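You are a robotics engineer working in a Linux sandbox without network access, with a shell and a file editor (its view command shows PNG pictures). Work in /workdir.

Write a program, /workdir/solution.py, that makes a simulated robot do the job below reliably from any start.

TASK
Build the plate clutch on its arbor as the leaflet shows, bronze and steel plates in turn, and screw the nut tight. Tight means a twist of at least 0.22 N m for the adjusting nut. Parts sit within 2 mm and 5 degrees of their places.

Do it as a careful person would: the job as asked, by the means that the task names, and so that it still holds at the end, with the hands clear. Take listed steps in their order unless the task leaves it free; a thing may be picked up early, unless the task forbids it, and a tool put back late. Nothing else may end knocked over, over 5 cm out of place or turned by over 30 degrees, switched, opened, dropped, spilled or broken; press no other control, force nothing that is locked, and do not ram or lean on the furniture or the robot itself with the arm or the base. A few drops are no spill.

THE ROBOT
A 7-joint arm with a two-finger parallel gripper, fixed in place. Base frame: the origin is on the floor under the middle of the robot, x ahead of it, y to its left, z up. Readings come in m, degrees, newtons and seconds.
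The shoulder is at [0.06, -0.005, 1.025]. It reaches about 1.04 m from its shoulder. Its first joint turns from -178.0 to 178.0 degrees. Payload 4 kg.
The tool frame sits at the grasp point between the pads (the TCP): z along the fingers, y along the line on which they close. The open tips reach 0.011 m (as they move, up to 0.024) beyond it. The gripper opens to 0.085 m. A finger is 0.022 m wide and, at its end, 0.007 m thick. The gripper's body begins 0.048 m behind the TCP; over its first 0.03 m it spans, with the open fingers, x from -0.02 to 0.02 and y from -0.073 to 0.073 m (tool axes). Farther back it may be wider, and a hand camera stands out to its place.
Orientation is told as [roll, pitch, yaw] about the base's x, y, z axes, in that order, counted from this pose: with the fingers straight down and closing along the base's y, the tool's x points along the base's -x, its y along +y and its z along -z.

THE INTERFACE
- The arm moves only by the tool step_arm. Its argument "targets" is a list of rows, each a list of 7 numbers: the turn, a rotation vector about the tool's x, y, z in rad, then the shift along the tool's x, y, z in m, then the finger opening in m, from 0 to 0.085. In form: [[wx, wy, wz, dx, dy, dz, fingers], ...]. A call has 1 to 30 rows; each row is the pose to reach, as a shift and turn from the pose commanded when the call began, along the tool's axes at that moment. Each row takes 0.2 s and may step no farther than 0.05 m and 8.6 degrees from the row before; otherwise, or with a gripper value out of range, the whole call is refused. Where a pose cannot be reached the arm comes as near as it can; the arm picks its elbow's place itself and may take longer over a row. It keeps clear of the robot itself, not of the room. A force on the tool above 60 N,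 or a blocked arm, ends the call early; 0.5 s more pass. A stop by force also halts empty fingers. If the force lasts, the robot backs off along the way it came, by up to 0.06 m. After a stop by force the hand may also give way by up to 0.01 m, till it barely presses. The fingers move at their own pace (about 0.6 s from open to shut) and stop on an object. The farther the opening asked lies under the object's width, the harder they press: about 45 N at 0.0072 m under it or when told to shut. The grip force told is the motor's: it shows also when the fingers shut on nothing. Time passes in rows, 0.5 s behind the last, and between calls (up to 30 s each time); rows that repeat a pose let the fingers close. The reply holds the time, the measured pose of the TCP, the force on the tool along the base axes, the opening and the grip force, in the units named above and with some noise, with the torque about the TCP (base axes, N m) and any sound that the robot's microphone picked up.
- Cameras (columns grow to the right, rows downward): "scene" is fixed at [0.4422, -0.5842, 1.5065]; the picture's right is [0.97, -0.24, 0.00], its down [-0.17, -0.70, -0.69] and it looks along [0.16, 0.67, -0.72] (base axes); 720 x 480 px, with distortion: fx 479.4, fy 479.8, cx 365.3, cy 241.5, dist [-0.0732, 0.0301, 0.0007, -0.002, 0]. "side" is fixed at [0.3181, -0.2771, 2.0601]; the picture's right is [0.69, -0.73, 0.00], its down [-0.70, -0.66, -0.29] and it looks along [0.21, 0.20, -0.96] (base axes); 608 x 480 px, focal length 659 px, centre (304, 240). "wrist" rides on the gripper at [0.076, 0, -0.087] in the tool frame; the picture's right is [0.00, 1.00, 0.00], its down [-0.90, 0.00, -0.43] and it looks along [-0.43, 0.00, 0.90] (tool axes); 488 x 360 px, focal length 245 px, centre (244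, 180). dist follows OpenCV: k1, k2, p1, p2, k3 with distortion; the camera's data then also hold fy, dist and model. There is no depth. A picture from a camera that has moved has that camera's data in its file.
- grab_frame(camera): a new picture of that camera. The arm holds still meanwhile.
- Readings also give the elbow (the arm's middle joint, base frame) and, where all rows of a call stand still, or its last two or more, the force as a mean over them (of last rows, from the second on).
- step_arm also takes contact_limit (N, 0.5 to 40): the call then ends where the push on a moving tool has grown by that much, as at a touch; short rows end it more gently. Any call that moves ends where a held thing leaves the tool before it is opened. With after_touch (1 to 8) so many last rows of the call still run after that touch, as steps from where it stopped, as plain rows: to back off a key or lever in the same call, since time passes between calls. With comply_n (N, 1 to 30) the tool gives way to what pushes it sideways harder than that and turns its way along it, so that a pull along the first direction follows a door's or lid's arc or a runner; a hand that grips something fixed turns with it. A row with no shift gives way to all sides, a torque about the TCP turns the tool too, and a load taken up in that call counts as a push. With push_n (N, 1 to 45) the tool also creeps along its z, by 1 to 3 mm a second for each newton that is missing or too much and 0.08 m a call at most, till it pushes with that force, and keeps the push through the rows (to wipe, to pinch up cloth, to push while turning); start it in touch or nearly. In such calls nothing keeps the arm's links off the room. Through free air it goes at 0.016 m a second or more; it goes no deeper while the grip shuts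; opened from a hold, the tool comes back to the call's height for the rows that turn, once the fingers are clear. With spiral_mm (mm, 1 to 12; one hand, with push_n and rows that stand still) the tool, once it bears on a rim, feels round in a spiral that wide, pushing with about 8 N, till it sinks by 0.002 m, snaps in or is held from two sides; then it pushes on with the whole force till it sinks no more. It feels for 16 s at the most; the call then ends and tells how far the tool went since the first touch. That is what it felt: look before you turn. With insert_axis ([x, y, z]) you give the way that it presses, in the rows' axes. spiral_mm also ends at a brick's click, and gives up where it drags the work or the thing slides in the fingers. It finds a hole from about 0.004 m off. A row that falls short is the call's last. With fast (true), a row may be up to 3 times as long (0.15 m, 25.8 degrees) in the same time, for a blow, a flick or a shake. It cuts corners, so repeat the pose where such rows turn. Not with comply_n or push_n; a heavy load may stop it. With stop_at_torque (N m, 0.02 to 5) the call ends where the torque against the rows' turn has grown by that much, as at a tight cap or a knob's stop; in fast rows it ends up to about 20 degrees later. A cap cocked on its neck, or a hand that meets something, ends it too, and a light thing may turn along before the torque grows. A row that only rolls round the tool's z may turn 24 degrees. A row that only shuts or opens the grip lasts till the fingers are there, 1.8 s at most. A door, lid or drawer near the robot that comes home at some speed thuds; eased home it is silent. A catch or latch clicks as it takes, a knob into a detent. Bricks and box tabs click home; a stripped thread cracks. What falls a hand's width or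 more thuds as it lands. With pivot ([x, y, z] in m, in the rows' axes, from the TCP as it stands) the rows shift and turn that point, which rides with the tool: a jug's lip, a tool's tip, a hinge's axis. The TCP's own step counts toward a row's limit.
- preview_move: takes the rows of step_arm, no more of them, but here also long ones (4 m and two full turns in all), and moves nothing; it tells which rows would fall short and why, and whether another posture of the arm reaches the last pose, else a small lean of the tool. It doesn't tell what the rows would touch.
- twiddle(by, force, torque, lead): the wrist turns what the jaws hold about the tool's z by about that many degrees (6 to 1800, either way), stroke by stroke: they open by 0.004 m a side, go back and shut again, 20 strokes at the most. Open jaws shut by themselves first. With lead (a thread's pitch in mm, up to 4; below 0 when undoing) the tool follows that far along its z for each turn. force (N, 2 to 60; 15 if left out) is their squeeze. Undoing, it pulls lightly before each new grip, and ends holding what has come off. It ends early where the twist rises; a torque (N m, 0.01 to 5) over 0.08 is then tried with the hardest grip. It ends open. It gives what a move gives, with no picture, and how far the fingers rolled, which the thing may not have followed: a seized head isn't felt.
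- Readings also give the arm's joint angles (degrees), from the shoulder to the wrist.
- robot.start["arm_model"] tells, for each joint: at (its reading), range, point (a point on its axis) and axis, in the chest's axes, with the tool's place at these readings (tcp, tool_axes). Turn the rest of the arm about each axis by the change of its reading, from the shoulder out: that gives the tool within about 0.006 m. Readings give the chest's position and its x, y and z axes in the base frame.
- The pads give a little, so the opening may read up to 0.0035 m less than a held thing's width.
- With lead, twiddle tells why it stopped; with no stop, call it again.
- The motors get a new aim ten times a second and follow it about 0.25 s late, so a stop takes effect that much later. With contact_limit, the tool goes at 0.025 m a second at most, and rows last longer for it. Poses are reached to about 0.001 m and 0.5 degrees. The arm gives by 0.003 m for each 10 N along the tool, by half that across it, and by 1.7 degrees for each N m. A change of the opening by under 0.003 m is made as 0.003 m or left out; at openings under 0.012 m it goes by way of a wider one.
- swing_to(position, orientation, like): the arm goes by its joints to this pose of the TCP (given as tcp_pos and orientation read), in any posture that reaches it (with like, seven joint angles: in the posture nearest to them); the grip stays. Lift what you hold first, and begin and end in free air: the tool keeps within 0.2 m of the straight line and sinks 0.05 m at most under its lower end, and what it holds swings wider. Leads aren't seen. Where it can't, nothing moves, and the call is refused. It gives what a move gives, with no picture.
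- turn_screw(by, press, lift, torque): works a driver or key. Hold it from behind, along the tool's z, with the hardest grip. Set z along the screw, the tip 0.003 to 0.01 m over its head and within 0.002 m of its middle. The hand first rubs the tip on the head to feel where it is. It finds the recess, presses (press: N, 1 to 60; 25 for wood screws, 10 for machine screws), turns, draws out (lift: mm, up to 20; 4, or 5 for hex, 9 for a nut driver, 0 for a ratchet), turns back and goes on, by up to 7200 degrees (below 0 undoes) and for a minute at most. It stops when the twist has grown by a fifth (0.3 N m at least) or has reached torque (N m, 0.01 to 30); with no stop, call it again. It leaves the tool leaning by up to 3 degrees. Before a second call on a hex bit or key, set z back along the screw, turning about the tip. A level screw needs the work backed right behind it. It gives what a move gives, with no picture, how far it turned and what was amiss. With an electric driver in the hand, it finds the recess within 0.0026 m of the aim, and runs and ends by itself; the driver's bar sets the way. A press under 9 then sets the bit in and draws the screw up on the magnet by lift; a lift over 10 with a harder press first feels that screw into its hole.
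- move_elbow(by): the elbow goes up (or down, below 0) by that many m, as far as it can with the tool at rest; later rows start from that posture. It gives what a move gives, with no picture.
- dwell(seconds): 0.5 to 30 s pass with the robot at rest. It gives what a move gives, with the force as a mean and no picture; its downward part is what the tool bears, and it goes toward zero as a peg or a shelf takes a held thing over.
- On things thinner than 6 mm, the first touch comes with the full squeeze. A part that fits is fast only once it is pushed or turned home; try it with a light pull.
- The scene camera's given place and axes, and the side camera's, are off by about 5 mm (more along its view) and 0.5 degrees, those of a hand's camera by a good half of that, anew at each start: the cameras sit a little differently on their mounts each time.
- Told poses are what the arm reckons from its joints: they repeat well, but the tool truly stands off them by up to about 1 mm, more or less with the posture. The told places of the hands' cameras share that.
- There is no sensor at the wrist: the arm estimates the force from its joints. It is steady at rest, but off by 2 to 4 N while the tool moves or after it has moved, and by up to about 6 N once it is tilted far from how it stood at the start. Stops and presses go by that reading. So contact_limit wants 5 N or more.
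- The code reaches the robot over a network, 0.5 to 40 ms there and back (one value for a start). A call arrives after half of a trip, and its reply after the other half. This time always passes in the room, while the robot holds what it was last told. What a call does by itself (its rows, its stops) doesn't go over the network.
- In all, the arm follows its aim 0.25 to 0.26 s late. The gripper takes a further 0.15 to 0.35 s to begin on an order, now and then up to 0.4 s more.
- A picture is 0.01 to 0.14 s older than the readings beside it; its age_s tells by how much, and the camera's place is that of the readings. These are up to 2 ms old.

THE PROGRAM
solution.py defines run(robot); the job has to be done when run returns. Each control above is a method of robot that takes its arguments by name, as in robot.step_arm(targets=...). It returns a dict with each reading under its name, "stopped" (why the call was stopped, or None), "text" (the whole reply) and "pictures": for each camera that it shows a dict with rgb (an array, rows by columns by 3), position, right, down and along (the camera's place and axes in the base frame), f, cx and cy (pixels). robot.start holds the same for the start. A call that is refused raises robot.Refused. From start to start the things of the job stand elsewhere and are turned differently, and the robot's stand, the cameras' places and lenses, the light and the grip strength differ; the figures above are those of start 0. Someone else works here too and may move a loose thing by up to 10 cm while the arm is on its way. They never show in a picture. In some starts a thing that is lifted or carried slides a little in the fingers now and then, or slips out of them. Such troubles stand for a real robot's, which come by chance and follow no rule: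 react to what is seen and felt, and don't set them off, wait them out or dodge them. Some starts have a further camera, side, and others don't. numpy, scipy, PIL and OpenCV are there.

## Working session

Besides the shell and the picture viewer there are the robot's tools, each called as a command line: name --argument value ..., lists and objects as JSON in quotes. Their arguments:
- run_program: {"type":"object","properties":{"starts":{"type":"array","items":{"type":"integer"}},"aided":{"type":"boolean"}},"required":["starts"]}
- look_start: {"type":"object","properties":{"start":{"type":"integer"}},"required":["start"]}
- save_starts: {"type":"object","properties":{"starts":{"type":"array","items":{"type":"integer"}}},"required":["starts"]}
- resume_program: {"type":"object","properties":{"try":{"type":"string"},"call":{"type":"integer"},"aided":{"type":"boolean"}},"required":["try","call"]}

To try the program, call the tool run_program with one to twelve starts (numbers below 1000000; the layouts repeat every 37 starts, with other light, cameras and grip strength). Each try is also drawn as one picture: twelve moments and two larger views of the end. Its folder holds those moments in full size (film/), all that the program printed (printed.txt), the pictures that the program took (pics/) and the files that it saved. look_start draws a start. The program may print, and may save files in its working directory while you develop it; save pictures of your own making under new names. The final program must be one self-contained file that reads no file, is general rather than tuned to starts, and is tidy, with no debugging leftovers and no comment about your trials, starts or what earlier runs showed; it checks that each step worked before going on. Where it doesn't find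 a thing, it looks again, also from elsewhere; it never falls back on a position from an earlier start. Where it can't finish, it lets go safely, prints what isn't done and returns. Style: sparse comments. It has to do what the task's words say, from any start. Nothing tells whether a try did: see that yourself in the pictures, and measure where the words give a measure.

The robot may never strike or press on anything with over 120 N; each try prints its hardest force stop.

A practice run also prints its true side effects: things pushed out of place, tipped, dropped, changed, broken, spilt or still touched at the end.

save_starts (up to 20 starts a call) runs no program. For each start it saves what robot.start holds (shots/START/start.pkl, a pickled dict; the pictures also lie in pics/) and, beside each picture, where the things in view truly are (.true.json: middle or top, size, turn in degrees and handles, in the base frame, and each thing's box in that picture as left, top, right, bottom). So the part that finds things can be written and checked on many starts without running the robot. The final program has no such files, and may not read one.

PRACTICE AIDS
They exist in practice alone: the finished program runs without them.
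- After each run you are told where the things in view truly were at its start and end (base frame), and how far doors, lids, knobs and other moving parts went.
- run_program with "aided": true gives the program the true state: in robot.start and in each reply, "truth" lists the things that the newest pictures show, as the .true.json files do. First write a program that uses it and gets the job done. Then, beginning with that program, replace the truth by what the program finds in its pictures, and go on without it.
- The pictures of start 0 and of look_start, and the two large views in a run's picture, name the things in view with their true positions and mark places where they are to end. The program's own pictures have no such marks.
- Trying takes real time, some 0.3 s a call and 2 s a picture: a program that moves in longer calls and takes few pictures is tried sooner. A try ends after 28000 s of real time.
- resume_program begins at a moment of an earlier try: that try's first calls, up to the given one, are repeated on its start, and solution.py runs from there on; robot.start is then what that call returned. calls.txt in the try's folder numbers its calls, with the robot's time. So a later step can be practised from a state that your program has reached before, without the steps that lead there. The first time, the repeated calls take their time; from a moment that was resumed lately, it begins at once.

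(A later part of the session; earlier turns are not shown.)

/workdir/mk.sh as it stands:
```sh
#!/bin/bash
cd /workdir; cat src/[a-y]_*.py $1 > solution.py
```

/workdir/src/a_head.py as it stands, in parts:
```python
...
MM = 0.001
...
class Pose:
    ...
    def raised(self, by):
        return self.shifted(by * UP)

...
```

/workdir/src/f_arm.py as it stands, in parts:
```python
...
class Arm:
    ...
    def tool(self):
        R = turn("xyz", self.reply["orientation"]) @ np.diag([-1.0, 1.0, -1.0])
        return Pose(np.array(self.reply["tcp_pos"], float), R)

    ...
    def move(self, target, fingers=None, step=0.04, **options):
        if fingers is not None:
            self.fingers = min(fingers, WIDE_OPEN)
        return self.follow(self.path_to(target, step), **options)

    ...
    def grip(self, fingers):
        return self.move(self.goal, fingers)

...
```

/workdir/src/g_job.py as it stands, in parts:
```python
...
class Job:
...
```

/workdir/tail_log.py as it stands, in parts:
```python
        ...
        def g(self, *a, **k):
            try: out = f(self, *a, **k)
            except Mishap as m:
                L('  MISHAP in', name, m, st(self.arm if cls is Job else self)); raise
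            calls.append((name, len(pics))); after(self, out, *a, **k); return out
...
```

```bash
cd /workdir; for d in runs/04[14]_* runs/03[04]_*; do grep -H -A1 -E "^(bronze|steel|washer|thrust).* p\[[0-9.-]+, [0-9.-]+, 7[56]" $d/log.txt | grep -v '^--' | grep -E "score" | cut -c6-150; done | head -60
```

```text
041_start48/log.txt:thrust collar #69 score 0.69 grip 37.2 t533 p[567.7, -155.2, 763.7] h1 l0 F[-0.4, 0.7, -0.8] o37.4
041_start48/log.txt-  grip #70 score 0.68  moved [0.2, 0.1, 0.1] [-0.0, 0.1, 0.0] err [1.4, 0.0, 0.2] yaw 0.0 tilt 0.6/0
041_start50/log.txt:steel plate #33 score 0.94 grip 29.8 t275 p[567.5, 114.4, 762.5] h1 l0 F[-0.2, -1.0, 0.9] o45.1
041_start50/log.txt-  grip #34 score 0.88  moved [0.4, -0.1, -0.0] [-0.0, -0.0, 0.8] err [1.0, -0.1, -1.0] yaw -1.1 tilt 0.2/0
041_start56/log.txt:steel plate #39 score 0.93 grip 42.2 t342 p[466.8, -37.8, 762.3] h1 l0 F[-0.2, -0.1, 1.6] o45.2
041_start56/log.txt-  grip #40 score 0.74  moved [0.6, -0.1, -0.0] [-0.0, -0.1, -0.6] err [0.1, -0.1, -0.7] yaw 0.5 tilt 0.3/0
044_start44/log.txt:bronze plate #52 score 0.84 grip 22.0 t346 p[560.1, -51.5, 760.5] h21 l0 F[0.7, 0.0, 4.2] o58.1 J [11, 49, 28, 96, -31, 43, 5
044_start44/log.txt:bronze plate #62 score 0.83 grip 21.8 t392 p[559.7, -53.4, 759.9] h24 l0 F[0.7, -0.3, -0.3] o58.1 J [11, 49, 29, 96, -32, 44,
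044_start44/log.txt-  grip #63 score 0.80  moved [-0.3, -0.3, 0.0] [0.0, 0.0, -0.1] err [0.6, 0.4, -0.0] yaw -0.1 tilt 0.3/0
044_start44/log.txt:bronze plate #81 score 0.83 grip 22.3 t509 p[568.0, -3.7, 766.3] h22 l0 F[1.4, 0.0, 1.5] o58.1 J [19, 50, 32, 94, -34, 46, 50
044_start44/log.txt-  grip #82 score 0.84  moved [-0.2, 0.0, 0.0] [-0.1, 0.2, 0.1] err [0.1, 0.7, -0.6] yaw -0.2 tilt 0.2/179
044_start44/log.txt:steel plate #100 score 0.94 grip 22.3 t654 p[518.2, 89.6, 762.6] h1 l0 F[0.8, -0.2, 0.3] o45.6 J [24, 44, 20, 103, -24, 37, 1
044_start44/log.txt-  grip #101 score 0.81  moved [0.3, -0.1, -0.0] [-0.0, -0.0, -1.2] err [-0.0, -0.1, -1.2] yaw 0.1 tilt 0.2/0
044_start45/log.txt:bronze plate #80 score 0.87 grip 41.6 t502 p[675.2, -0.7, 760.1] h-80 l0 F[-0.4, 0.6, 1.5] o58.0 J [13, 60, 29, 68, -29, 60, 
044_start45/log.txt:bronze plate #93 score 0.77 grip 42.2 t561 p[733.4, -53.8, 758.7] h85 l0 F[-1.7, -0.4, -0.2] o58.0 J [-5, 67, -1, 46, 1, 67, 
044_start45/log.txt:bronze plate #116 score 0.77 grip 41.4 t659 p[704.7, -52.2, 760.3] h103 l0 F[-3.5, 0.4, 2.1] o58.0 J [-8, 63, -8, 56, 7, 61, 
044_start45/log.txt-  grip #117 score 0.67  moved [1.1, 0.6, -0.0] [0.0, -0.1, 0.1] err [0.6, -0.5, -1.9] yaw -0.1 tilt 0.2/0
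044_start45/log.txt:steel plate #132 score 0.83 grip 41.8 t746 p[729.2, -226.9, 761.5] h72 l0 F[-0.5, -1.5, -0.6] o45.1 J [-19, 73, -2, 31, 2, 76
044_start45/log.txt-  grip #133 score 0.76  moved [1.1, 0.3, -0.0] [-0.0, -0.0, -1.2] err [0.7, -0.0, -1.7] yaw 1.1 tilt 0.3/180
044_start45/log.txt:bronze plate #148 score 0.88 grip 41.0 t832 p[690.1, -246.4, 759.6] h-18 l0 F[-0.9, -0.1, 0.3] o58.0 J [-16, 67, 16, 46, -15,
044_start45/log.txt-  grip #149 score 0.70  moved [0.5, 0.8, 0.0] [0.0, -0.1, -0.4] err [1.0, 0.3, -1.5] yaw 0.0 tilt 0.1/179
044_start45/log.txt:thrust collar #166 score 0.70 grip 41.6 t939 p[716.9, -215.4, 762.1] h75 l0 F[-0.6, -0.8, 0.2] o38.1 J [-20, 70, -5, 39, 5, 7
044_start45/log.txt-  grip #167 score 0.63  moved [0.1, 0.9, 0.0] [-0.0, 0.1, 0.0] err [1.4, -0.0, -2.1] yaw 0.0 tilt 0.2/180
044_start46/log.txt:steel plate #62 score 0.91 grip 43.3 t394 p[691.1, -126.0, 764.6] h47 l33 F[0.1, 0.0, 0.8] o44.4 J [-42, 62, -31, 78, -8, 35,
044_start46/log.txt:steel plate #64 score 0.93 grip 44.2 t427 p[568.9, -33.5, 762.0] h-29 l0 F[-0.3, 0.1, -0.5] o45.1 J [8, 48, 19, 94, -21, 42, 
044_start46/log.txt-  grip #65 score 0.86  moved [0.3, -0.0, -0.0] [-0.0, 0.0, 0.3] err [1.1, -0.4, -1.2] yaw 0.9 tilt 0.1/180
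044_start47/log.txt:bronze plate #130 score 0.77 grip 30.8 t664 p[731.8, -228.8, 762.5] h41 l45 F[1.5, 0.9, 0.9] o56.8 J [-35, 68, 3, 63, -60, 56
044_start60/log.txt:bronze plate #64 score 0.86 grip 27.5 t351 p[584.4, -191.6, 760.7] h-37 l0 F[1.0, 0.1, 4.3] o58.0 J [0, 56, 37, 82, -38, 55, 
044_start60/log.txt-  grip #65 score 0.81  moved [-0.3, 0.1, 0.0] [-0.0, 0.0, -0.1] err [-0.0, -0.6, 0.1] yaw -0.3 tilt 0.4/180
044_start60/log.txt:steel plate #79 score 0.94 grip 28.1 t495 p[466.3, -82.4, 762.9] h-15 l0 F[-0.3, -1.3, -1.4] o45.2 J [7, 42, 27, 113, -33, 33
044_start60/log.txt-  grip #80 score 0.78  moved [0.6, 0.5, 0.0] [0.0, 0.0, -2.1] err [0.3, -1.1, -0.2] yaw 2.2 tilt 0.3/0
```

```bash
cd /workdir; sed -n 36,82p runs/044_start47/log.txt | cut -c1-200; echo; sed -n 38,52p runs/044_start46/log.txt | cut -c1-200; echo; sed -n 28,40p runs/044_start60/log.txt | cut -c1-200;  sed -n 62,90p runs/044_start45/log.txt | cut -c1-200
```

```text
  inspect #36 (0.55, [0.5, 0.1, 0.0], 0.6, 'err [-1.0, 0.2, -0.5] yaw 0.6 tilt 0.0/0')
INSTALL bronze plate
bronze plate #37 score 0.82 grip 30.4 t254 p[528.3, 150.5, 775.9] h0 l0 F[1.8, 1.8, -1.9] o58.0 J [20, 44, 3, 97, -3, 40, -15]
  EXAMINE #40 bronze plate None
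  inspect #40 None
  TRUE_DRUM #41 [180.0] t273 p[574.0, -140.0, 864.0] h0 l0 F[-0.1, 0.3, -1.3] o85.3
survey 48 0.7395 [573.5, -139.9, 739.5] 0.1 [('ste', 0.87), ('adj', 0.86), ('ste', 0.85), ('thr', 0.82), ('bro', 0.81), ('pre', 0.79), ('bro', 0.74), ('bro', 0.58), ('thr', 0.48), ('thr', 0.48)]
  EXAMINE #49 bronze plate (np.float64(0.65), [641.6, -171.5, 739.5], 'err [-1.4, 1.5, -4.5] yaw -0.2 tilt 0.0/172')
    stop: stopped in row 2: the force on the tool changed by as much as was aske t309 p[641.1, -170.6, 773.7] h-50 l27 F[0.8, 1.8, 1.2] o67.3
  MISHAP in pick the fingers met something on the way down t309 p[641.1, -170.6, 773.7] h-50 l27 F[0.8, 1.8, 1.2] o67.3
  TRUE_DRUM #51 [180.0] t313 p[573.3, -139.4, 865.1] h0 l0 F[0.1, 1.4, -1.6] o85.3
survey 58 0.7395 [573.5, -139.9, 739.5] 0.1 [('ste', 0.86), ('ste', 0.85), ('adj', 0.84), ('bro', 0.81), ('thr', 0.81), ('pre', 0.78), ('bro', 0.73), ('bro', 0.58), ('thr', 0.47), ('thr', 0.46)]
  EXAMINE #59 bronze plate (np.float64(0.63), [641.3, -171.7, 743.4], 'err [-1.5, 1.3, -0.7] yaw -0.1 tilt 7.5/172')
  MISHAP in pick the fingers missed it t352 p[638.0, -165.2, 769.7] h-50 l25 F[0.8, 0.7, 8.9] o0.0
  TRUE_DRUM #61 [-175.0] t368 p[573.1, -139.1, 862.2] h-45 l0 F[-0.2, 0.9, -2.8] o67.6
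survey 68 0.7395 [573.5, -139.9, 739.5] 0.1 [('ste', 0.88), ('ste', 0.85), ('adj', 0.84), ('thr', 0.81), ('bro', 0.81), ('bro', 0.79), ('pre', 0.78), ('bro', 0.74), ('thr', 0.46), ('thr', 0.46)]
  EXAMINE #69 bronze plate (np.float64(0.79), [653.8, -158.5, 739.5], 'err [-1.2, 0.5, -0.5] yaw 0.4 tilt 0.0/180')
  MISHAP in pick the fingers missed it t403 p[655.7, -158.6, 767.6] h39 l0 F[1.1, 3.0, 6.8] o0.0
  TRUE_DRUM #71 [-179.0] t409 p[573.4, -139.1, 865.0] h0 l0 F[0.5, 0.6, -1.8] o85.3
survey 78 0.7395 [573.5, -139.9, 739.5] 0.1 [('ste', 0.88), ('ste', 0.85), ('adj', 0.83), ('thr', 0.83), ('bro', 0.8), ('pre', 0.8), ('bro', 0.76), ('bro', 0.73), ('thr', 0.46)]
  EXAMINE #79 bronze plate (np.float64(0.79), [664.9, -170.6, 739.5], 'err [-1.1, 1.4, -0.5] yaw 0.1 tilt 0.0/180')
  MISHAP in pick the fingers missed it t443 p[666.4, -171.7, 768.6] h36 l6 F[1.4, 1.4, 6.8] o0.0
  TRUE_DRUM #81 [-179.0] t449 p[573.4, -139.6, 865.4] h-0 l0 F[1.6, 1.7, -2.0] o85.3
survey 88 0.7395 [573.5, -139.9, 739.5] 0.1 [('ste', 0.87), ('ste', 0.85), ('thr', 0.83), ('adj', 0.83), ('bro', 0.82), ('pre', 0.78), ('bro', 0.76), ('bro', 0.73), ('thr', 0.46), ('thr', 0.46)]
  EXAMINE #89 bronze plate (np.float64(0.78), [683.6, -189.8, 739.5], 'err [-1.4, 0.2, -0.5] yaw -0.1 tilt 0.0/180')
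  MISHAP in pick the fingers missed it t485 p[681.7, -191.4, 769.4] h36 l18 F[-0.4, 1.5, 7.3] o0.0
  TRUE_DRUM #91 [-179.0] t491 p[573.3, -139.7, 864.8] h-0 l0 F[0.8, 0.5, -2.1] o85.3
survey 98 0.7395 [573.5, -139.9, 739.5] 0.1 [('ste', 0.88), ('ste', 0.86), ('adj', 0.84), ('thr', 0.83), ('bro', 0.81), ('pre', 0.78), ('bro', 0.74), ('bro', 0.74), ('thr', 0.47), ('thr', 0.46)]
  EXAMINE #99 bronze plate (np.float64(0.76), [697.5, -197.7, 739.5], 'err [-1.5, 1.3, -0.5] yaw -0.1 tilt 0.0/180')
  MISHAP in pick the fingers missed it t527 p[694.7, -201.4, 769.9] h40 l27 F[2.0, -0.1, 5.3] o0.0
  TRUE_DRUM #101 [-179.0] t533 p[573.3, -139.8, 865.3] h-0 l0 F[1.2, 0.8, -1.4] o85.3
survey 108 0.7395 [573.5, -139.9, 739.5] 0.1 [('ste', 0.88), ('ste', 0.85), ('adj', 0.84), ('thr', 0.83), ('bro', 0.8), ('pre', 0.79), ('bro', 0.74), ('bro', 0.73), ('thr', 0.47), ('thr', 0.46)]
  EXAMINE #109 bronze plate (np.float64(0.77), [711.7, -206.3, 739.5], 'err [-1.3, 0.7, -0.5] yaw 0.2 tilt 0.0/180')
  MISHAP in pick the fingers missed it t574 p[709.7, -209.7, 769.8] h41 l27 F[1.1, 1.0, 5.5] o0.0
  TRUE_DRUM #111 [-179.0] t580 p[574.2, -140.3, 865.5] h0 l0 F[0.6, 2.4, -1.4] o85.3
survey 118 0.7395 [573.5, -139.9, 739.5] 0.1 [('ste', 0.88), ('adj', 0.85), ('ste', 0.85), ('thr', 0.81), ('bro', 0.8), ('pre', 0.79), ('bro', 0.74), ('bro', 0.74), ('thr', 0.46), ('thr', 0.45)]
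  EXAMINE #119 bronze plate (np.float64(0.74), [728.0, -214.6, 739.5], 'err [-2.0, 1.4, -0.5] yaw -0.0 tilt 0.0/180')
  MISHAP in pick the fingers missed it t619 p[725.2, -219.5, 769.9] h42 l27 F[0.6, 2.4, 5.6] o0.0
  TRUE_DRUM #121 [-179.0] t626 p[573.4, -139.4, 866.2] h0 l0 F[0.6, 1.9, -2.6] o84.7
survey 128 0.7395 [573.5, -139.9, 739.5] 0.1 [('ste', 0.88), ('ste', 0.85), ('adj', 0.84), ('thr', 0.81), ('bro', 0.8), ('pre', 0.79), ('bro', 0.73), ('bro', 0.73), ('thr', 0.46), ('thr', 0.45)]
  EXAMINE #129 bronze plate (np.float64(0.74), [740.1, -220.9, 739.5], 'err [-0.9, 1.1, -0.5] yaw 0.1 tilt 0.0/180')
bronze plate #130 score 0.77 grip 30.8 t664 p[731.8, -228.8, 762.5] h41 l45 F[1.5, 0.9, 0.9] o56.8 J [-35, 68, 3, 63, -60, 56, 116]
    stop: stopped in row 27: the force on the tool changed by as much as was ask t677 p[458.0, -142.8, 763.3] h45 l45 F[1.7, 1.8, 1.5] o56.8
    down bronze plate t677 p[458.0, -142.8, 763.3] h45 l45 F[1.7, 1.8, 1.5] o56.8
  ASIDE [465.5, -133.9, 739.5]

  EXAMINE #32 steel plate None
  inspect #32 None
  TRUE_DRUM #33 [90.0] t259 p[675.9, -39.5, 864.6] h0 l0 F[0.2, -1.5, 0.3] o85.1
survey 40 0.7392000000000001 [676.3, -40.5, 739.2] 0.3 [('ste', 0.9), ('ste', 0.88), ('adj', 0.87), ('thr', 0.86), ('bro', 0.84), ('bro', 0.78), ('pre', 0.77), ('thr', 0.49), ('thr', 0.49)]
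  EXAMINE #41 steel plate (np.float64(0.87), [688.3, -120.0, 739.2], 'err [1.3, -0.0, -0.8] yaw 1.1 tilt 0.0/180')
  MISHAP in pick the fingers missed it t300 p[685.6, -126.2, 769.8] h48 l27 F[0.6, -1.7, 7.5] o0.0
  TRUE_DRUM #43 [90.0] t306 p[676.0, -40.3, 864.0] h-0 l0 F[-0.3, -0.2, 1.0] o85.1
survey 50 0.7392000000000001 [676.3, -40.5, 739.2] 0.3 [('ste', 0.91), ('ste', 0.88), ('thr', 0.86), ('adj', 0.86), ('bro', 0.83), ('bro', 0.79), ('pre', 0.78), ('thr', 0.49), ('thr', 0.46)]
  EXAMINE #51 steel plate (np.float64(0.87), [694.5, -121.7, 739.2], 'err [1.5, -0.7, -0.8] yaw 1.1 tilt 0.0/180')
  MISHAP in pick the fingers missed it t347 p[691.6, -127.0, 769.8] h48 l24 F[-1.9, 0.0, 5.8] o0.0
  TRUE_DRUM #53 [] t354 p[675.7, -39.4, 863.4] h0 l0 F[-0.3, -1.0, -0.1] o85.1
survey 60 0.7392000000000001 [676.3, -40.5, 739.2] 0.3 [('ste', 0.91), ('ste', 0.88), ('thr', 0.86), ('adj', 0.86), ('bro', 0.84), ('bro', 0.78), ('pre', 0.77), ('thr', 0.49), ('thr', 0.47)]
  EXAMINE #61 steel plate (np.float64(0.89), [697.3, -119.2, 739.2], '')
steel plate #62 score 0.91 grip 43.3 t394 p[691.1, -126.0, 764.6] h47 l33 F[0.1, 0.0, 0.8] o44.4 J [-42, 62, -31, 78, -8, 35, 81]
    stop: stopped in row 27: the force on the tool changed by as much as was ask t405 p[560.2, -33.2, 765.3] h0 l33 F[0.5, -1.8, 1.4] o44.4

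  EXAMINE #44 bronze plate None
  inspect #44 None
  TRUE_DRUM #45 [0.0] t267 p[574.9, -90.0, 865.0] h-0 l0 F[1.5, -0.9, 0.0] o85.2
survey 52 0.7396 [574.7, -90.5, 739.6] 0.0 [('ste', 0.92), ('ste', 0.91), ('ste', 0.88), ('thr', 0.86), ('bro', 0.84), ('bro', 0.82), ('pre', 0.82), ('adj', 0.8), ('bro', 0.79), ('bro', 0.77), ('thr',
  EXAMINE #53 bronze plate (np.float64(0.82), [560.6, -178.2, 739.6], 'err [-0.4, -0.2, -0.4] yaw -0.4 tilt 0.0/180')
  MISHAP in pick the fingers missed it t308 p[562.6, -179.0, 768.3] h57 l3 F[-0.9, -0.1, 13.5] o0.0
  TRUE_DRUM #55 [0.0] t314 p[574.4, -89.7, 865.0] h-0 l0 F[0.4, -1.0, 0.1] o85.2
survey 62 0.7396 [574.7, -90.5, 739.6] 0.0 [('ste', 0.93), ('ste', 0.91), ('ste', 0.87), ('thr', 0.87), ('adj', 0.85), ('bro', 0.83), ('bro', 0.83), ('pre', 0.82), ('bro', 0.81), ('bro', 0.78), ('thr'
  EXAMINE #63 bronze plate (np.float64(0.84), [583.8, -191.1, 739.6], 'err [-0.2, -0.1, -0.4] yaw 0.1 tilt 0.0/180')
bronze plate #64 score 0.86 grip 27.5 t351 p[584.4, -191.6, 760.7] h-37 l0 F[1.0, 0.1, 4.3] o58.0 J [0, 56, 37, 82, -38, 55, 11]
  grip #65 score 0.81  moved [-0.3, 0.1, 0.0] [-0.0, 0.0, -0.1] err [-0.0, -0.6, 0.1] yaw -0.3 tilt 0.4/180
    sink False [-0.0, -0.0, 0.2] [-0.2, -0.1, 0.1]
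  lower True h 38.1 seat 38 t364 p[575.0, -90.1, 798.8] h-0 l1 F[-1.1, -0.2, 5.3] o58.0
  MISHAP in pick the fingers missed it t412 p[658.3, 5.4, 769.3] h10 l0 F[0.2, 0.1, -1.2] o0.0
  TRUE_DRUM #61 [90.0] t418 p[724.1, -141.4, 861.0] h-0 l0 F[-0.7, -1.1, -0.8] o85.1
survey 68 0.7382000000000001 [725.5, -140.3, 738.2] -0.2 [('ste', 0.91), ('thr', 0.87), ('bro', 0.83), ('bro', 0.82), ('adj', 0.77), ('pre', 0.76), ('adj', 0.5), ('thr', 0.5), ('thr', 0.49), ('thr', 0
  EXAMINE #69 bronze plate (np.float64(0.82), [659.1, -0.0, 738.2], 'err [0.1, -0.0, -1.8] yaw 0.4 tilt 0.0/0')
  MISHAP in pick the fingers missed it t454 p[660.6, 1.8, 768.4] h-82 l15 F[-1.8, -0.9, 11.7] o0.0
  TRUE_DRUM #71 [90.0] t462 p[725.5, -141.1, 863.1] h0 l0 F[-1.1, 0.9, -0.7] o85.1
survey 78 0.7382000000000001 [725.5, -140.3, 738.2] -0.2 [('ste', 0.91), ('thr', 0.85), ('bro', 0.83), ('bro', 0.82), ('adj', 0.79), ('pre', 0.76), ('adj', 0.5), ('thr', 0.5), ('thr', 0.48), ('thr', 0
  EXAMINE #79 bronze plate (np.float64(0.83), [675.4, -0.7, 738.2], 'err [0.4, 0.3, -1.8] yaw -0.5 tilt 0.0/0')
bronze plate #80 score 0.87 grip 41.6 t502 p[675.2, -0.7, 760.1] h-80 l0 F[-0.4, 0.6, 1.5] o58.0 J [13, 60, 29, 68, -29, 60, -62]
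  EXAMINE #83 bronze plate None
  inspect #83 None
  TRUE_DRUM #84 [90.0] t520 p[725.6, -140.6, 862.9] h-0 l0 F[-0.7, 0.1, 0.3] o85.1
survey 91 0.7382000000000001 [725.5, -140.3, 738.2] -0.2 [('ste', 0.91), ('thr', 0.86), ('bro', 0.85), ('bro', 0.83), ('adj', 0.8), ('pre', 0.76), ('thr', 0.51), ('adj', 0.5), ('thr', 0.48), ('thr', 0
  EXAMINE #92 bronze plate (np.float64(0.81), [733.8, -53.4, 738.2], 'err [0.8, 0.6, -1.8] yaw -0.1 tilt 0.0/180')
bronze plate #93 score 0.77 grip 42.2 t561 p[733.4, -53.8, 758.7] h85 l0 F[-1.7, -0.4, -0.2] o58.0 J [-5, 67, -1, 46, 1, 67, 89]
    stop: stopped in row 6: the held thing left the tool; the commanded pose is  t565 p[728.1, -98.9, 858.7] h41 l0 F[-1.2, 1.1, -0.7] o0.0
  EXAMINE #96 bronze plate None
  inspect #96 None
  TRUE_DRUM #97 [90.0] t577 p[726.1, -140.2, 863.6] h-0 l0 F[-1.2, -0.5, -0.2] o85.1
survey 104 0.7382000000000001 [725.5, -140.3, 738.2] -0.2 [('ste', 0.91), ('thr', 0.85), ('bro', 0.85), ('bro', 0.84), ('adj', 0.8), ('pre', 0.77), ('adj', 0.51), ('thr', 0.49), ('thr', 0.48), ('thr',
  EXAMINE #105 bronze plate (np.float64(0.8), [695.8, -53.5, 738.2], 'err [0.8, 0.5, -1.8] yaw -0.2 tilt 0.0/0')
  MISHAP in pick the fingers missed it t615 p[698.4, -53.7, 766.3] h103 l0 F[-1.5, -1.6, 7.8] o0.0
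  TRUE_DRUM #107 [90.0] t622 p[725.9, -141.0, 863.0] h-0 l0 F[-0.8, 0.7, -1.2] o85.1
survey 114 0.7382000000000001 [725.5, -140.3, 738.2] -0.2 [('ste', 0.9), ('thr', 0.87), ('bro', 0.85), ('bro', 0.84), ('adj', 0.8), ('pre', 0.76), ('adj', 0.51), ('thr', 0.5), ('thr', 0.48), ('thr', 0
  EXAMINE #115 bronze plate (np.float64(0.81), [704.3, -52.2, 738.2], 'err [0.3, -0.2, -1.8] yaw -0.3 tilt 0.0/0')
bronze plate #116 score 0.77 grip 41.4 t659 p[704.7, -52.2, 760.3] h103 l0 F[-3.5, 0.4, 2.1] o58.0 J [-8, 63, -8, 56, 7, 61, 104]
  grip #117 score 0.67  moved [1.1, 0.6, -0.0] [0.0, -0.1, 0.1] err [0.6, -0.5, -1.9] yaw -0.1 tilt 0.2/0
    stop: stopped in row 1: the held thing left the tool; the commanded pose is  t671 p[724.3, -139.8, 833.3] h-0 l1 F[-1.3, 0.8, 0.7] o46.5
    sink True [-0.1, -0.1, 0.0] [0.1, -0.6, -0.0]
```

```bash
cd /workdir; awk '$0 ~ / (39[5-9]|40[0-4])\.[0-9]/' runs/044_start47/calls.txt | cut -c1-200 | head -30; cat ex1.py
```

```text
317 398.1 s step_arm
318 398.8 s step_arm
319 399.9 s step_arm
320 400.6 s step_arm
321 401.3 s step_arm
322 403.2 s step_arm
323 403.9 s step_arm

def run(robot):
    job = Job(robot); arm = job.arm
    home = Pose(np.array([0.54, 0.0, 1.05]), hand_axes(0))
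    arm.move(arm.goal.raised(.1), WIDE_OPEN); arm.move(home)
    print(arm.reply['clock'], arm.reply['joint angles'])
    try:
        arm.take(robot.swing_to(position=home.p.tolist(), orientation=[0, 0, 180], like=[0, 30, 0, 80, 0, 70, 0]))
        print(arm.reply['text'])
    except robot.Refused as e: print('refused', e)
```

```bash
cd /workdir; cat > ex1.py <<'E'

def run(robot):
    job = Job(robot); arm = job.arm; arm.fingers = robot.start['opening']
    import pickle
    def rep(tag):
        r = robot.grab_frame(camera='wrist')
        t = [(np.round(np.array(t['centre']) * 1000, 1).tolist(), t['yaw'], t.get('tilt')) for t in r['truth'] if t['name'] == 'bronze clutch plate' and t['centre'][2] < .75]
        print(tag, np.round(arm.tool.p * 1000, 1), arm.reply['orientation'], arm.reply['ft_force'], arm.reply['opening'], t)
    rep('start')
    o = arm.fingers
    while o > .05:
        o -= .0035
        arm.grip(o); rep('%.4f' % o)
E
./mk.sh ex1.py
```

```text
(no output)
```

resume_program --try "044_start47" --call 321 --aided true

```text
start 47: the program ran to its end; ended at 407 s after 11 calls; force stops 0; side effects: clutch plate is still touched; picture: runs/045_start47/film.png
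truly, at the start (base frame, m): clutch washer middle [0.438, 0.13, 0.761], turned -90.0 degrees; clutch drum middle [0.418, -0.211, 0.762], turned 156.0 degrees; clutch hub middle [0.719, 0.038, 0.756], turned 165.0 degrees; bronze clutch plate middle [0.53, 0.15, 0.761], turned -90.0 degrees; steel clutch plate middle [0.53, -0.34, 0.761], turned -73.0 degrees; bronze clutch plate middle [0.53, 0.058, 0.761], turned -68.0 degrees; steel clutch plate middle [0.53, -0.425, 0.761], turned -39.0 degrees; bronze clutch plate middle [0.622, 0.15, 0.761], turned -46.0 degrees; steel clutch plate middle [0.62, -0.34, 0.761], turned -5.0 degrees; bronze clutch plate middle [0.622, 0.058, 0.761], turned -24.0 degrees; pressure plate middle [0.553, -0.033, 0.745], turned -89.0 degrees; thrust collar middle [0.62, -0.425, 0.761], turned -90.0 degrees; adjusting nut middle [0.694, -0.42, 0.747], turned 93.0 degrees
truly, at the end (base frame, m): clutch washer middle [0.575, -0.14, 0.764], turned -87.0 degrees; clutch drum middle [0.575, -0.14, 0.788], turned -179.0 degrees; clutch hub middle [0.575, -0.14, 0.794], turned 149.0 degrees; bronze clutch plate middle [0.657, -0.161, 0.742], turned -141.0 degrees; steel clutch plate middle [0.575, -0.14, 0.784], turned -89.0 degrees; bronze clutch plate middle [0.575, -0.141, 0.78], turned -89.0 degrees; steel clutch plate middle [0.53, -0.425, 0.761], turned -39.0 degrees; bronze clutch plate middle [0.622, 0.15, 0.761], turned -46.0 degrees; steel clutch plate middle [0.62, -0.34, 0.761], turned -5.0 degrees; bronze clutch plate middle [0.622, 0.058, 0.761], turned -24.0 degrees; pressure plate middle [0.553, -0.033, 0.745], turned -89.0 degrees; thrust collar middle [0.62, -0.425, 0.761], turned -90.0 degrees; adjusting nut middle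 [0.694, -0.42, 0.747], turned 93.0 degrees; clutch leaflet middle [0.866, -0.204, 0.873], turned -84.0 degrees
start [ 653.3 -158.5  760.3] [-0.1, -0.1, -140.5] [0.6, 0.4, 0.4] 0.0673 [([655.0, -159.0, 742.0], -141.0, 180)]
0.0638 [ 653.2 -158.4  760.4] [0.4, 0.1, -140.5] [0.7, 1.4, 0.0] 0.0644 [([655.0, -159.0, 742.0], -141.0, 180)]
0.0603 [ 653.2 -158.4  760.3] [0.4, 0.1, -140.5] [0.7, 1.4, -0.1] 0.0603 [([655.0, -159.0, 742.0], -141.0, 180)]
0.0568 [ 653.4 -158.5  760.8] [0.5, 0.1, -140.5] [0.5, 1.8, 1.0] 0.0577 [([655.0, -159.0, 742.0], -141.0, 180)]
0.0533 [ 654.6 -158.4  763.1] [0.4, 0.0, -140.5] [0.5, 3.1, 2.7] 0.0545 [([656.0, -160.0, 743.0], -141.0, 179)]
0.0498 [ 654.4 -158.4  764.6] [0.4, 0.0, -140.7] [-0.2, 1.5, -1.7] 0.0496 [([657.0, -161.0, 742.0], -141.0, 180)]
```

```bash
cd /workdir; cat > ex1.py <<'E'

def run(robot):
    job = Job(robot); arm = job.arm; arm.fingers = robot.start['opening']
    def rep(tag):
        r = robot.grab_frame(camera='wrist')
        t = [(np.round(np.array(t['centre']) * 1000, 1).tolist(), t['yaw'], t.get('tilt')) for t in r['truth'] if t['name'] == 'bronze clutch plate' and abs(t['centre'][0] - .655) < .03 and t['centre'][1] < -.1]
        print(tag, np.round(arm.tool.p * 1000, 1), arm.reply['orientation'], arm.reply['ft_force'], arm.reply['opening'], t)
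    rep('start'); g = arm.goal
    for d in (4, 3, 2, 1):
        arm.move(g.raised(-d * MM), .067); rep('down %d' % d)
        arm.grip(0.0); rep('shut')
        arm.move(g.raised(.01), step=.005); rep('up')
        arm.move(g.raised(-d * MM), step=.005)
        arm.grip(.067)
E
./mk.sh ex1.py
```

```text
(no output)
```

resume_program --try "044_start47" --call 321 --aided true

```text
start 47: the program ran to its end; ended at 424 s after 33 calls; force stops 0; side effects: none; picture: runs/046_start47/film.png
truly, at the start (base frame, m): clutch washer middle [0.438, 0.13, 0.761], turned -90.0 degrees; clutch drum middle [0.418, -0.211, 0.762], turned 156.0 degrees; clutch hub middle [0.719, 0.038, 0.756], turned 165.0 degrees; bronze clutch plate middle [0.53, 0.15, 0.761], turned -90.0 degrees; steel clutch plate middle [0.53, -0.34, 0.761], turned -73.0 degrees; bronze clutch plate middle [0.53, 0.058, 0.761], turned -68.0 degrees; steel clutch plate middle [0.53, -0.425, 0.761], turned -39.0 degrees; bronze clutch plate middle [0.622, 0.15, 0.761], turned -46.0 degrees; steel clutch plate middle [0.62, -0.34, 0.761], turned -5.0 degrees; bronze clutch plate middle [0.622, 0.058, 0.761], turned -24.0 degrees; pressure plate middle [0.553, -0.033, 0.745], turned -89.0 degrees; thrust collar middle [0.62, -0.425, 0.761], turned -90.0 degrees; adjusting nut middle [0.694, -0.42, 0.747], turned 93.0 degrees
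truly, at the end (base frame, m): clutch drum middle [0.575, -0.14, 0.788], turned -179.0 degrees; clutch hub middle [0.575, -0.14, 0.794], turned 149.0 degrees; bronze clutch plate middle [0.654, -0.159, 0.742], turned -141.0 degrees; steel clutch plate middle [0.575, -0.14, 0.784], turned -89.0 degrees; bronze clutch plate middle [0.575, -0.141, 0.78], turned -89.0 degrees; steel clutch plate middle [0.53, -0.425, 0.761], turned -39.0 degrees; bronze clutch plate middle [0.622, 0.15, 0.761], turned -46.0 degrees; steel clutch plate middle [0.62, -0.34, 0.761], turned -5.0 degrees; bronze clutch plate middle [0.622, 0.058, 0.761], turned -24.0 degrees; pressure plate middle [0.553, -0.033, 0.745], turned -89.0 degrees; thrust collar middle [0.62, -0.425, 0.761], turned -90.0 degrees; adjusting nut middle [0.694, -0.42, 0.747], turned 93.0 degrees; clutch leaflet middle [0.866, -0.204, 0.873], turned -84.0 degrees
start [ 653.3 -158.5  760.3] [-0.1, -0.1, -140.5] [0.6, 0.4, 0.4] 0.0673 [([655.0, -159.0, 742.0], -141.0, 180)]
down 4 [ 653.5 -158.6  756.7] [0.0, -0.1, -140.5] [1.3, 2.6, 0.6] 0.0673 [([655.0, -159.0, 742.0], -141.0, 180)]
shut [ 653.7 -158.   759.4] [0.0, 0.1, -140.6] [0.5, 2.3, 3.8] 0.058 [([654.0, -158.0, 742.0], -141.0, 180)]
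up [ 653.4 -159.3  770.2] [0.0, 0.1, -140.6] [1.4, 0.2, -3.7] 0.058 [([654.0, -159.0, 753.0], -141.0, 180)]
down 3 [ 653.4 -158.7  757.5] [-0.1, 0.1, -140.6] [-0.2, 2.8, -0.8] 0.0676 [([654.0, -159.0, 742.0], -141.0, 180)]
shut [ 654.5 -158.8  759.4] [0.0, 0.2, -140.6] [0.1, 1.9, 0.4] 0.058 [([655.0, -159.0, 742.0], -141.0, 180)]
up [ 654.1 -158.5  771.1] [0.0, 0.1, -140.6] [1.2, 1.6, -2.1] 0.058 [([654.0, -159.0, 754.0], -141.0, 180)]
down 2 [ 653.9 -158.6  758.5] [0.0, 0.1, -140.7] [0.1, 0.2, -0.9] 0.0676 [([654.0, -159.0, 742.0], -141.0, 180)]
shut [ 653.6 -158.5  759.5] [0.0, 0.2, -140.7] [-1.3, 1.8, 2.1] 0.058 [([654.0, -159.0, 742.0], -141.0, 180)]
up [ 653.7 -158.7  770.7] [0.2, 0.3, -140.7] [-0.9, 0.1, -1.8] 0.058 [([654.0, -159.0, 753.0], -141.0, 180)]
down 1 [ 653.6 -158.7  759.7] [0.1, 0.3, -140.7] [0.2, -0.2, 0.0] 0.0676 [([654.0, -159.0, 742.0], -141.0, 180)]
shut [ 653.6 -158.7  759.8] [0.1, 0.3, -140.7] [0.2, -0.4, -0.1] 0.058 [([654.0, -159.0, 742.0], -141.0, 180)]
up [ 653.4 -158.7  770.9] [0.1, 0.3, -140.7] [-0.1, 2.0, -1.4] 0.058 [([654.0, -159.0, 753.0], -141.0, 180)]
```

```bash
cd /workdir; for s in 044_start44 044_start60; do echo == $s; sed -n '/INSTALL adjusting/,$p' runs/$s/log.txt | grep -v "      by [NT]" | cut -c1-190; done; python3 lg.py 041 | grep "^grip" | cut -c1-170
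```

```text
== 044_start44
INSTALL adjusting nut
adjusting nut #112 score 0.85 grip 20.7 t769 p[614.2, -57.9, 766.2] h-0 l0 F[2.1, 1.1, 0.6] o34.1 J [6, 52, 22, 83, -23, 49, 23]
  EXAMINE #115 adjusting nut (np.float64(0.77), [625.1, 60.8, 827.1], 'err [0.1, 0.8, -1.4] yaw 0.0 tilt 0.0/0')
  inspect #115 (0.77, [0.4, 0.7, 6.9], 0.0, 'err [0.1, 0.8, -1.4] yaw 0.0 tilt 0.0/0')
adjusting nut #116 score 0.79 grip 21.3 t792 p[624.1, 59.9, 854.4] h0 l0 F[0.7, -0.8, -0.5] o34.1 J [18, 46, 23, 77, -19, 61, 8]
      by swivel None t794 p[625.6, 61.1, 851.1] h44 l0 F[-0.4, 0.6, 4.5] o34.1
      by swivel None t800 p[623.0, 59.5, 850.2] h-160 l0 F[0.7, 1.2, 3.8] o34.1
    stop: stopped in row 6: the force on the tool changed by as much as was aske t802 p[622.8, 59.4, 850.7] h-160 l0 F[0.9, 1.3, -0.3] o34.1
  twiddle 910.0 None t875 p[624.6, 60.4, 853.4] h170 l1 F[0.2, -0.1, -0.2] o51.6
  twiddle 900.0 None t947 p[623.8, 60.3, 853.4] h-180 l1 F[1.6, -0.5, 1.7] o51.1
  twiddle 540.0 None t1015 p[622.8, 59.6, 855.4] h180 l0 F[1.0, -0.5, 0.9] o51.6
  twiddle 218.0 the grip shut on nothing t1061 p[623.8, 55.3, 859.1] h-13 l0 F[1.5, 0.6, -1.1] o0.0
  inspect #117 (0.75, [0.5, 0.1, 0.0], -0.2, 'err [0.3, 0.1, -0.3] yaw 0.0 tilt 0.0/0')
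  idle -0.05 [21.0]
    sink False [0.2, -0.8, 0.5] [0.0, -0.1, 0.2]
    stop: stopped in row 3: the force on the tool changed by as much as was aske t1081 p[624.7, 59.5, 859.4] h20 l0 F[0.5, 1.2, 2.8] o19.9
    stop: stopped in row 6: the held thing left the tool; the commanded pose is  t1092 p[625.9, 59.5, 867.3] h-8 l2 F[0.5, 0.0, -1.1] o18.7
  press h 80.7 twist 0.29x6 yaw [15.0] t1093 p[625.9, 59.4, 873.9] h-8 l2 F[0.7, 0.6, -0.3] o18.7
    sink False [0.1, 0.1, -0.5] [0.3, -0.1, 0.0]
    stop: stopped in row 3: the force on the tool changed by as much as was aske t1100 p[624.5, 59.9, 859.4] h20 l0 F[-1.0, -0.2, 1.3] o18.7
    stop: stopped in row 6: the held thing left the tool; the commanded pose is  t1110 p[626.0, 58.9, 867.6] h-4 l2 F[0.5, 0.2, -0.7] o18.7
  press h 80.6 twist 0.36x5 yaw [14.0] t1110 p[625.6, 58.8, 875.1] h-4 l2 F[0.6, 0.5, 0.1] o18.7
    sink False [0.0, -0.6, -0.0] [0.2, 0.2, -0.1]
    stop: stopped in row 3: the force on the tool changed by as much as was aske t1117 p[624.7, 59.6, 859.2] h20 l0 F[1.1, -0.4, 0.9] o18.7
    stop: stopped in row 5: the held thing left the tool; the commanded pose is  t1128 p[624.1, 59.9, 861.9] h-3 l2 F[1.1, 0.1, 0.8] o18.7
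  press h 80.4 twist 0.32x5 yaw [14.0] t1129 p[623.5, 59.9, 874.3] h-3 l2 F[1.1, -0.1, -0.8] o18.7
== 044_start60
INSTALL adjusting nut
adjusting nut #114 score 0.85 grip 27.9 t747 p[516.4, -190.6, 766.5] h0 l0 F[0.3, -0.6, 0.6] o34.1 J [-6, 47, 28, 97, -30, 43, 48]
  grip #115 score 0.71  moved [0.2, 0.4, -0.0] [-0.0, -0.0, 0.0] err [0.1, -0.3, -0.6] yaw 0.0 tilt 0.2/1
    sink False [-0.3, 0.6, -0.4] [-0.0, 0.0, 0.1]
    stop: stopped in row 4: the force on the tool changed by as much as was aske t756 p[574.3, -90.0, 854.8] h0 l0 F[0.3, 0.1, -0.7] o34.1
      by swivel None t757 p[574.0, -91.3, 852.2] h45 l0 F[1.1, -1.3, 2.6] o33.5
      by swivel None t764 p[576.9, -89.6, 851.1] h-160 l1 F[1.3, -2.8, 6.1] o33.5
    stop: stopped in row 5: the force on the tool changed by as much as was aske t765 p[576.9, -89.6, 851.1] h-160 l0 F[2.8, -3.2, 2.9] o33.5
  twiddle 930.0 None t839 p[575.1, -89.9, 852.9] h150 l1 F[0.4, 0.4, 1.7] o50.8
  twiddle 750.0 None t909 p[575.3, -90.2, 850.3] h151 l0 F[-0.2, -1.1, 0.3] o50.8
  twiddle 511.0 None t981 p[575.3, -90.0, 850.9] h29 l0 F[-1.0, -0.4, 1.2] o51.2
  twiddle 675.0 None t1059 p[574.8, -89.8, 853.9] h-136 l0 F[0.3, -0.4, 0.2] o50.8
  twiddle 409.0 the twist at the wrist rose to the torque asked for t1110 p[575.7, -90.4, 855.5] h-49 l0 F[0.0, -1.0, 0.9] o50.8
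  inspect #116 (0.78, [0.1, -0.2, 0.0], 0.0, 'err [-0.2, -0.6, 0.1] yaw 0.0 tilt 0.0/0')
  idle 0.04 [-39.0]
    sink False [-0.5, 0.5, -0.4] [0.0, -0.1, 0.3]
    stop: stopped in row 3: the force on the tool changed by as much as was aske t1129 p[574.2, -90.1, 859.7] h20 l0 F[-1.4, -1.6, 1.1] o20.0
    stop: stopped in row 6: the held thing left the tool; the commanded pose is  t1140 p[576.2, -91.8, 868.9] h-12 l1 F[1.2, 0.6, -0.8] o20.0
  press h 80.6 twist 0.41x7 yaw [-51.0] t1140 p[576.0, -91.8, 874.9] h-12 l1 F[1.2, 0.0, -0.3] o20.0
    sink False [0.1, 0.2, 0.3] [-0.1, 0.1, -0.1]
    stop: stopped in row 3: the force on the tool changed by as much as was aske t1147 p[574.3, -90.4, 859.6] h20 l0 F[-1.3, 0.8, 2.1] o20.0
    stop: stopped in row 6: the held thing left the tool; the commanded pose is  t1158 p[577.4, -91.1, 871.7] h-11 l2 F[-1.1, -1.5, 0.5] o20.0
  press h 80.5 twist 0.41x7 yaw [-51.0] t1159 p[577.7, -91.3, 874.4] h-11 l2 F[-1.9, -1.5, -0.1] o20.0
grip 38.0 twiddle 910.0 763.0! press idle -0.08 [37.0] 80.7/0.29x5/[37.0] 80.6/0.24x5/[37.0] 80.7/0.24x5/[37.0]
grip 38.2 twiddle 910.0 773.0! press idle -0.06 [97.0] 80.6/0.23x5/[97.0] 80.5/0.18x6/[97.0] 80.5/0.22x6/[97.0]
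grip 30.0 twiddle 900.0 779.0! press idle 0.04 [-51.0] 80.8/0.34x5/[-55.0] 80.7/0.35x4/[-56.0] 80.5/0.23x4/[-57.0] 80.7/0.34x5/[-59.0]
grip 37.7 twiddle 910.0 763.0! press idle 0.18 [173.0] 80.3/0.35x4/[173.0] 80.4/0.42x7/[173.0] 80.5/0.37x5/[173.0] 80.4/0.40x6/[173.0] 80.4/0.44x6/[173.0] 80.5/0.42x5/[17
grip 22.4 twiddle 900.0 780.0?780.0 it turns too hard, or the strokes slip, at about 0.30  press idle -0.04 [49.0] 80.4/0.21x7/[30.0] 80.5/0.26x6/[29.0]
grip 24.9 twiddle 900.0 784.0?784.0 it turns too hard, or the strokes slip, at about 0.34  press idle -0.06 [-84.0] 80.6/0.20x7/[-94.0] 80.6/0.19x5/[-94.0]
grip 44.1 twiddle 730.0 730.0 290.0! press idle 0.09 [-153.0] 80.2/0.45x7/[-153.0] 80.0/0.36x7/[-153.0]
grip 29.3 twiddle 900.0 744.0?744.0 it turns too hard, or the strokes slip, at about 0.32  press idle -0.05 [13.0] 80.9/0.21x7/[3.0] 81.1/0.23x6/[-6.0]
grip 42.3 twiddle 930.0 710.0! press idle 0.09 [110.0] 80.7/0.48x6/[109.0] 80.8/0.35x5/[107.0] 80.7/0.47x7/[104.0]
grip 29.3 twiddle 910.0 754.0?754.0 it turns too hard, or the strokes slip, at about 0.34  press idle -0.02 [46.0] 80.5/0.19x6/[43.0] 80.5/0.08x5/[41.0] 80.5/0.25x7/[34.0
grip 38.7 twiddle 920.0 740.0 1.0! press idle -0.05 [-18.0] 80.5/0.32x6/[-18.0] 80.8/0.26x2/[-18.0] 80.4/0.33x3/[-19.0] 80.6/0.40x6/[-19.0]
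grip 33.8 twiddle 910.0 818.0 209.0! press idle -0.02 [57.0] 80.4/0.32x4/[57.0] 80.7/0.23x4/[57.0] 80.6/0.31x5/[57.0]
```

```bash
cd /workdir; for d in runs/041_start* runs/044_start4[456]; do echo $d $(grep -m1 ^survey $d/log.txt | cut -c1-30) $(grep -B1 -m1 twiddle $d/log.txt | head -1 | grep -o "p\[.*\] h") $(grep "twiddle" $d/log.txt | sed -E 's/.*twiddle ([0-9]+).* p\[[^ ]+ [^ ]+ ([0-9.]+)\] (h[-0-9]+).*/\1:\2:\3/'); done; diff <(sed -n '/def run_down/,/def idle/p' runs/041_start48/solution.py) <(sed -n '/def run_down/,/def idle/p' runs/044_start44/solution.py)
```

```text
runs/041_start48 survey 12 0.7401000000000001 [ p[675.5, -89.9, 851.8] h 910:852.2:h170 763:848.5:h-48
runs/041_start49 survey 12 0.7394000000000001 [ p[674.7, -140.6, 852.0] h 910:851.5:h170 773:849.7:h-55
runs/041_start50 survey 12 0.7395 [675.8, 59.5, p[674.3, 59.6, 852.7] h 900:852.9:h180 779:850.3:h-59
runs/041_start51 survey 12 0.7397 [675.8, -91.6 p[674.5, -91.1, 852.7] h 910:852.9:h170 763:851.2:h-49
runs/041_start52 survey 12 0.7395 [524.2, 210.1 p[525.8, 210.4, 851.3] h 900:852.1:h-180 780:850.1:h-101
runs/041_start53 survey 12 0.7393000000000001 [ p[625.7, 60.4, 853.1] h 900:851.9:h-180 784:850.0:h-105
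runs/041_start54 survey 12 0.7398000000000001 [ p[653.2, -73.1, 846.1] h 730:853.1:h-10 730:849.2:h-10 290:848.9:h63
runs/041_start55 survey 12 0.7388000000000001 [ p[574.2, 159.2, 850.7] h 900:851.7:h179 744:849.3:h-43
runs/041_start56 survey 12 0.7393000000000001 [ p[575.6, -90.0, 853.4] h 930:851.7:h150 710:848.7:h-177
runs/041_start57 survey 12 0.7398000000000001 [ p[675.2, -89.1, 853.7] h 910:852.0:h170 754:849.5:h-53
runs/041_start58 survey 12 0.7392000000000001 [ p[624.1, -90.5, 852.9] h 920:851.9:h160 740:849.4:h160 1:849.7:h-20
runs/041_start59 survey 12 0.7396 [625.9, 10.0, p[622.1, 8.2, 853.0] h 910:852.4:h170 818:850.8:h-99 209:850.9:h-31
runs/044_start44 survey 12 0.7392000000000001 [ p[622.8, 59.4, 850.7] h 910:853.4:h170 900:853.4:h-180 540:855.4:h180 218:859.1:h-13
runs/044_start45 survey 12 0.7382000000000001 [
runs/044_start46 survey 12 0.7392000000000001 [ p[676.3, -40.6, 850.8] h 910:853.3:h170 753:851.9:h-41
```

```bash
cd /workdir; sed -n '/INSTALL adjusting/,$p' runs/044_start45/log.txt | grep -v "survey\|TRUE_DRUM" | cut -c1-190 | head -30; sed -n '/INSTALL hub/,$p' runs/044_start54/log.txt | cut -c1-190 | head -20; cat runs/044_start54/printed.txt
```

```text
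INSTALL adjusting nut
adjusting nut #169 score 0.87 grip 41.6 t967 p[614.5, -246.5, 766.2] h-0 l0 F[-1.4, -0.4, 2.1] o33.9 J [-21, 56, 6, 69, -6, 55, 28]
  EXAMINE #172 adjusting nut None
  inspect #172 None
  EXAMINE #181 adjusting nut (np.float64(0.6), [807.0, -164.9, 738.2], 'err [1.0, 0.1, -1.3] yaw 0.0 tilt 0.0/180')
    stop: stopped in row 15: the force on the tool changed by as much as was ask t1014 p[798.2, -174.2, 804.8] h45 l51 F[-2.8, 0.6, 0.2] o42.8
  MISHAP in pick the fingers met something on the way down t1014 p[798.2, -174.2, 804.8] h45 l51 F[-2.8, 0.6, 0.2] o42.8
  EXAMINE #191 adjusting nut (np.float64(0.53), [807.3, -164.6, 738.2], 'err [1.3, 0.4, -1.3] yaw 0.0 tilt 0.0/180')
    stop: stopped in row 14: the force on the tool changed by as much as was ask t1051 p[803.9, -152.7, 810.5] h-75 l54 F[0.0, -1.6, 1.2] o42.8
  MISHAP in pick the fingers met something on the way down t1051 p[803.9, -152.7, 810.5] h-75 l54 F[0.0, -1.6, 1.2] o42.8
  EXAMINE #201 adjusting nut (np.float64(0.69), [806.8, -164.8, 738.2], 'err [0.8, 0.2, -1.3] yaw 0.0 tilt 0.0/180')
    stop: stopped in row 15: the force on the tool changed by as much as was ask t1091 p[798.9, -173.8, 804.6] h45 l51 F[-1.6, -0.6, 1.5] o43.1
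  MISHAP in pick the fingers met something on the way down t1091 p[798.9, -173.8, 804.6] h45 l51 F[-1.6, -0.6, 1.5] o43.1
  EXAMINE #211 adjusting nut (np.float64(0.72), [806.9, -164.7, 738.2], 'err [0.9, 0.3, -1.3] yaw 0.0 tilt 0.0/180')
    stop: stopped in row 14: the force on the tool changed by as much as was ask t1128 p[804.0, -152.2, 810.8] h-75 l54 F[0.0, -0.8, -0.1] o43.7
  MISHAP in pick the fingers met something on the way down t1128 p[804.0, -152.2, 810.8] h-75 l54 F[0.0, -0.8, -0.1] o43.7
  EXAMINE #221 adjusting nut (np.float64(0.63), [807.0, -164.7, 738.2], 'err [1.0, 0.3, -1.3] yaw 0.0 tilt 0.0/180')
    stop: stopped in row 16: the force on the tool changed by as much as was ask t1166 p[798.9, -173.2, 804.4] h45 l51 F[0.2, 0.8, 0.3] o42.8
  MISHAP in pick the fingers met something on the way down t1166 p[798.9, -173.2, 804.4] h45 l51 F[0.2, 0.8, 0.3] o42.8
  EXAMINE #231 adjusting nut (np.float64(0.65), [806.9, -164.6, 738.2], 'err [0.9, 0.4, -1.3] yaw 0.0 tilt 0.0/180')
    stop: stopped in row 4: the force on the tool changed by as much as was aske t1204 p[799.5, -162.9, 783.0] h-15 l33 F[-1.1, 0.8, -1.6] o50.1
  MISHAP in pick the fingers met something on the way down t1204 p[799.5, -162.9, 783.0] h-15 l33 F[-1.1, 0.8, -1.6] o50.1
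  EXAMINE #241 adjusting nut (np.float64(0.67), [807.0, -164.6, 738.2], 'err [1.0, 0.4, -1.3] yaw 0.0 tilt 0.0/180')
    stop: stopped in row 14: the force on the tool changed by as much as was ask t1242 p[803.8, -153.2, 810.7] h-75 l54 F[-1.0, -0.7, 1.1] o43.7
  MISHAP in pick the fingers met something on the way down t1242 p[803.8, -153.2, 810.7] h-75 l54 F[-1.0, -0.7, 1.1] o43.7
  EXAMINE #251 adjusting nut (np.float64(0.65), [806.9, -164.9, 738.2], 'err [0.9, 0.1, -1.3] yaw 0.0 tilt 0.0/180')
    stop: stopped in row 15: the force on the tool changed by as much as was ask t1278 p[799.0, -173.5, 804.7] h45 l51 F[-1.3, 0.0, 1.3] o43.1
  MISHAP in pick the fingers met something on the way down t1278 p[799.0, -173.5, 804.7] h45 l51 F[-1.3, 0.0, 1.3] o43.1
  EXAMINE #261 adjusting nut (np.float64(0.71), [806.8, -164.6, 738.2], 'err [0.8, 0.4, -1.3] yaw 0.0 tilt 0.0/180')
    stop: stopped in row 4: the force on the tool changed by as much as was aske t1316 p[799.8, -162.3, 782.7] h-15 l33 F[-2.0, 0.5, -0.5] o50.4
INSTALL hub
hub #18 score 0.59 grip 43.5 t126 p[550.8, -275.1, 777.3] h7 l0 F[0.5, 0.1, 2.1] o22.0 J [-29, 50, 1, 81, -1, 49, 37]
  EXAMINE #21 hub None
  inspect #21 None
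  TRUE_DRUM #22 [0.0] t142 p[675.6, -90.6, 864.6] h-0 l0 F[-0.2, 0.6, 0.8] o85.3
survey 29 0.7397 [675.6, -90.0, 739.7] 0.1 [('ste', 0.84), ('ste', 0.81), ('ste', 0.81), ('thr', 0.79), ('bro', 0.75), ('bro', 0.73), ('bro', 0.68), ('adj', 0.67), ('bro', 0.66), ('pre', 0.6
survey 35 0.7397 [675.6, -90.0, 739.7] 0.1 [('ste', 0.85), ('ste', 0.83), ('thr', 0.82), ('ste', 0.79), ('adj', 0.71), ('bro', 0.67), ('bro', 0.64), ('bro', 0.63), ('pre', 0.63), ('bro', 0.6
survey 41 0.7397 [675.6, -90.0, 739.7] 0.1 [('thr', 0.84), ('ste', 0.81), ('adj', 0.8), ('ste', 0.77), ('ste', 0.77), ('bro', 0.75), ('bro', 0.65), ('bro', 0.65), ('bro', 0.62), ('top', 0.52
  EXAMINE #42 toppled hub (np.float64(0.44), [839.3, -207.4, 739.7], 'err [1.3, 0.6, -0.3] yaw -89.4 tilt 0.0/90')
hub: test drop 21 mm
Stopped: the toppled hub is out of reach. Not done: hub, bronze plate, steel plate, bronze plate, steel plate, bronze plate, steel plate, bronze plate, pressure plate, thrust collar, adjusting nut.
```

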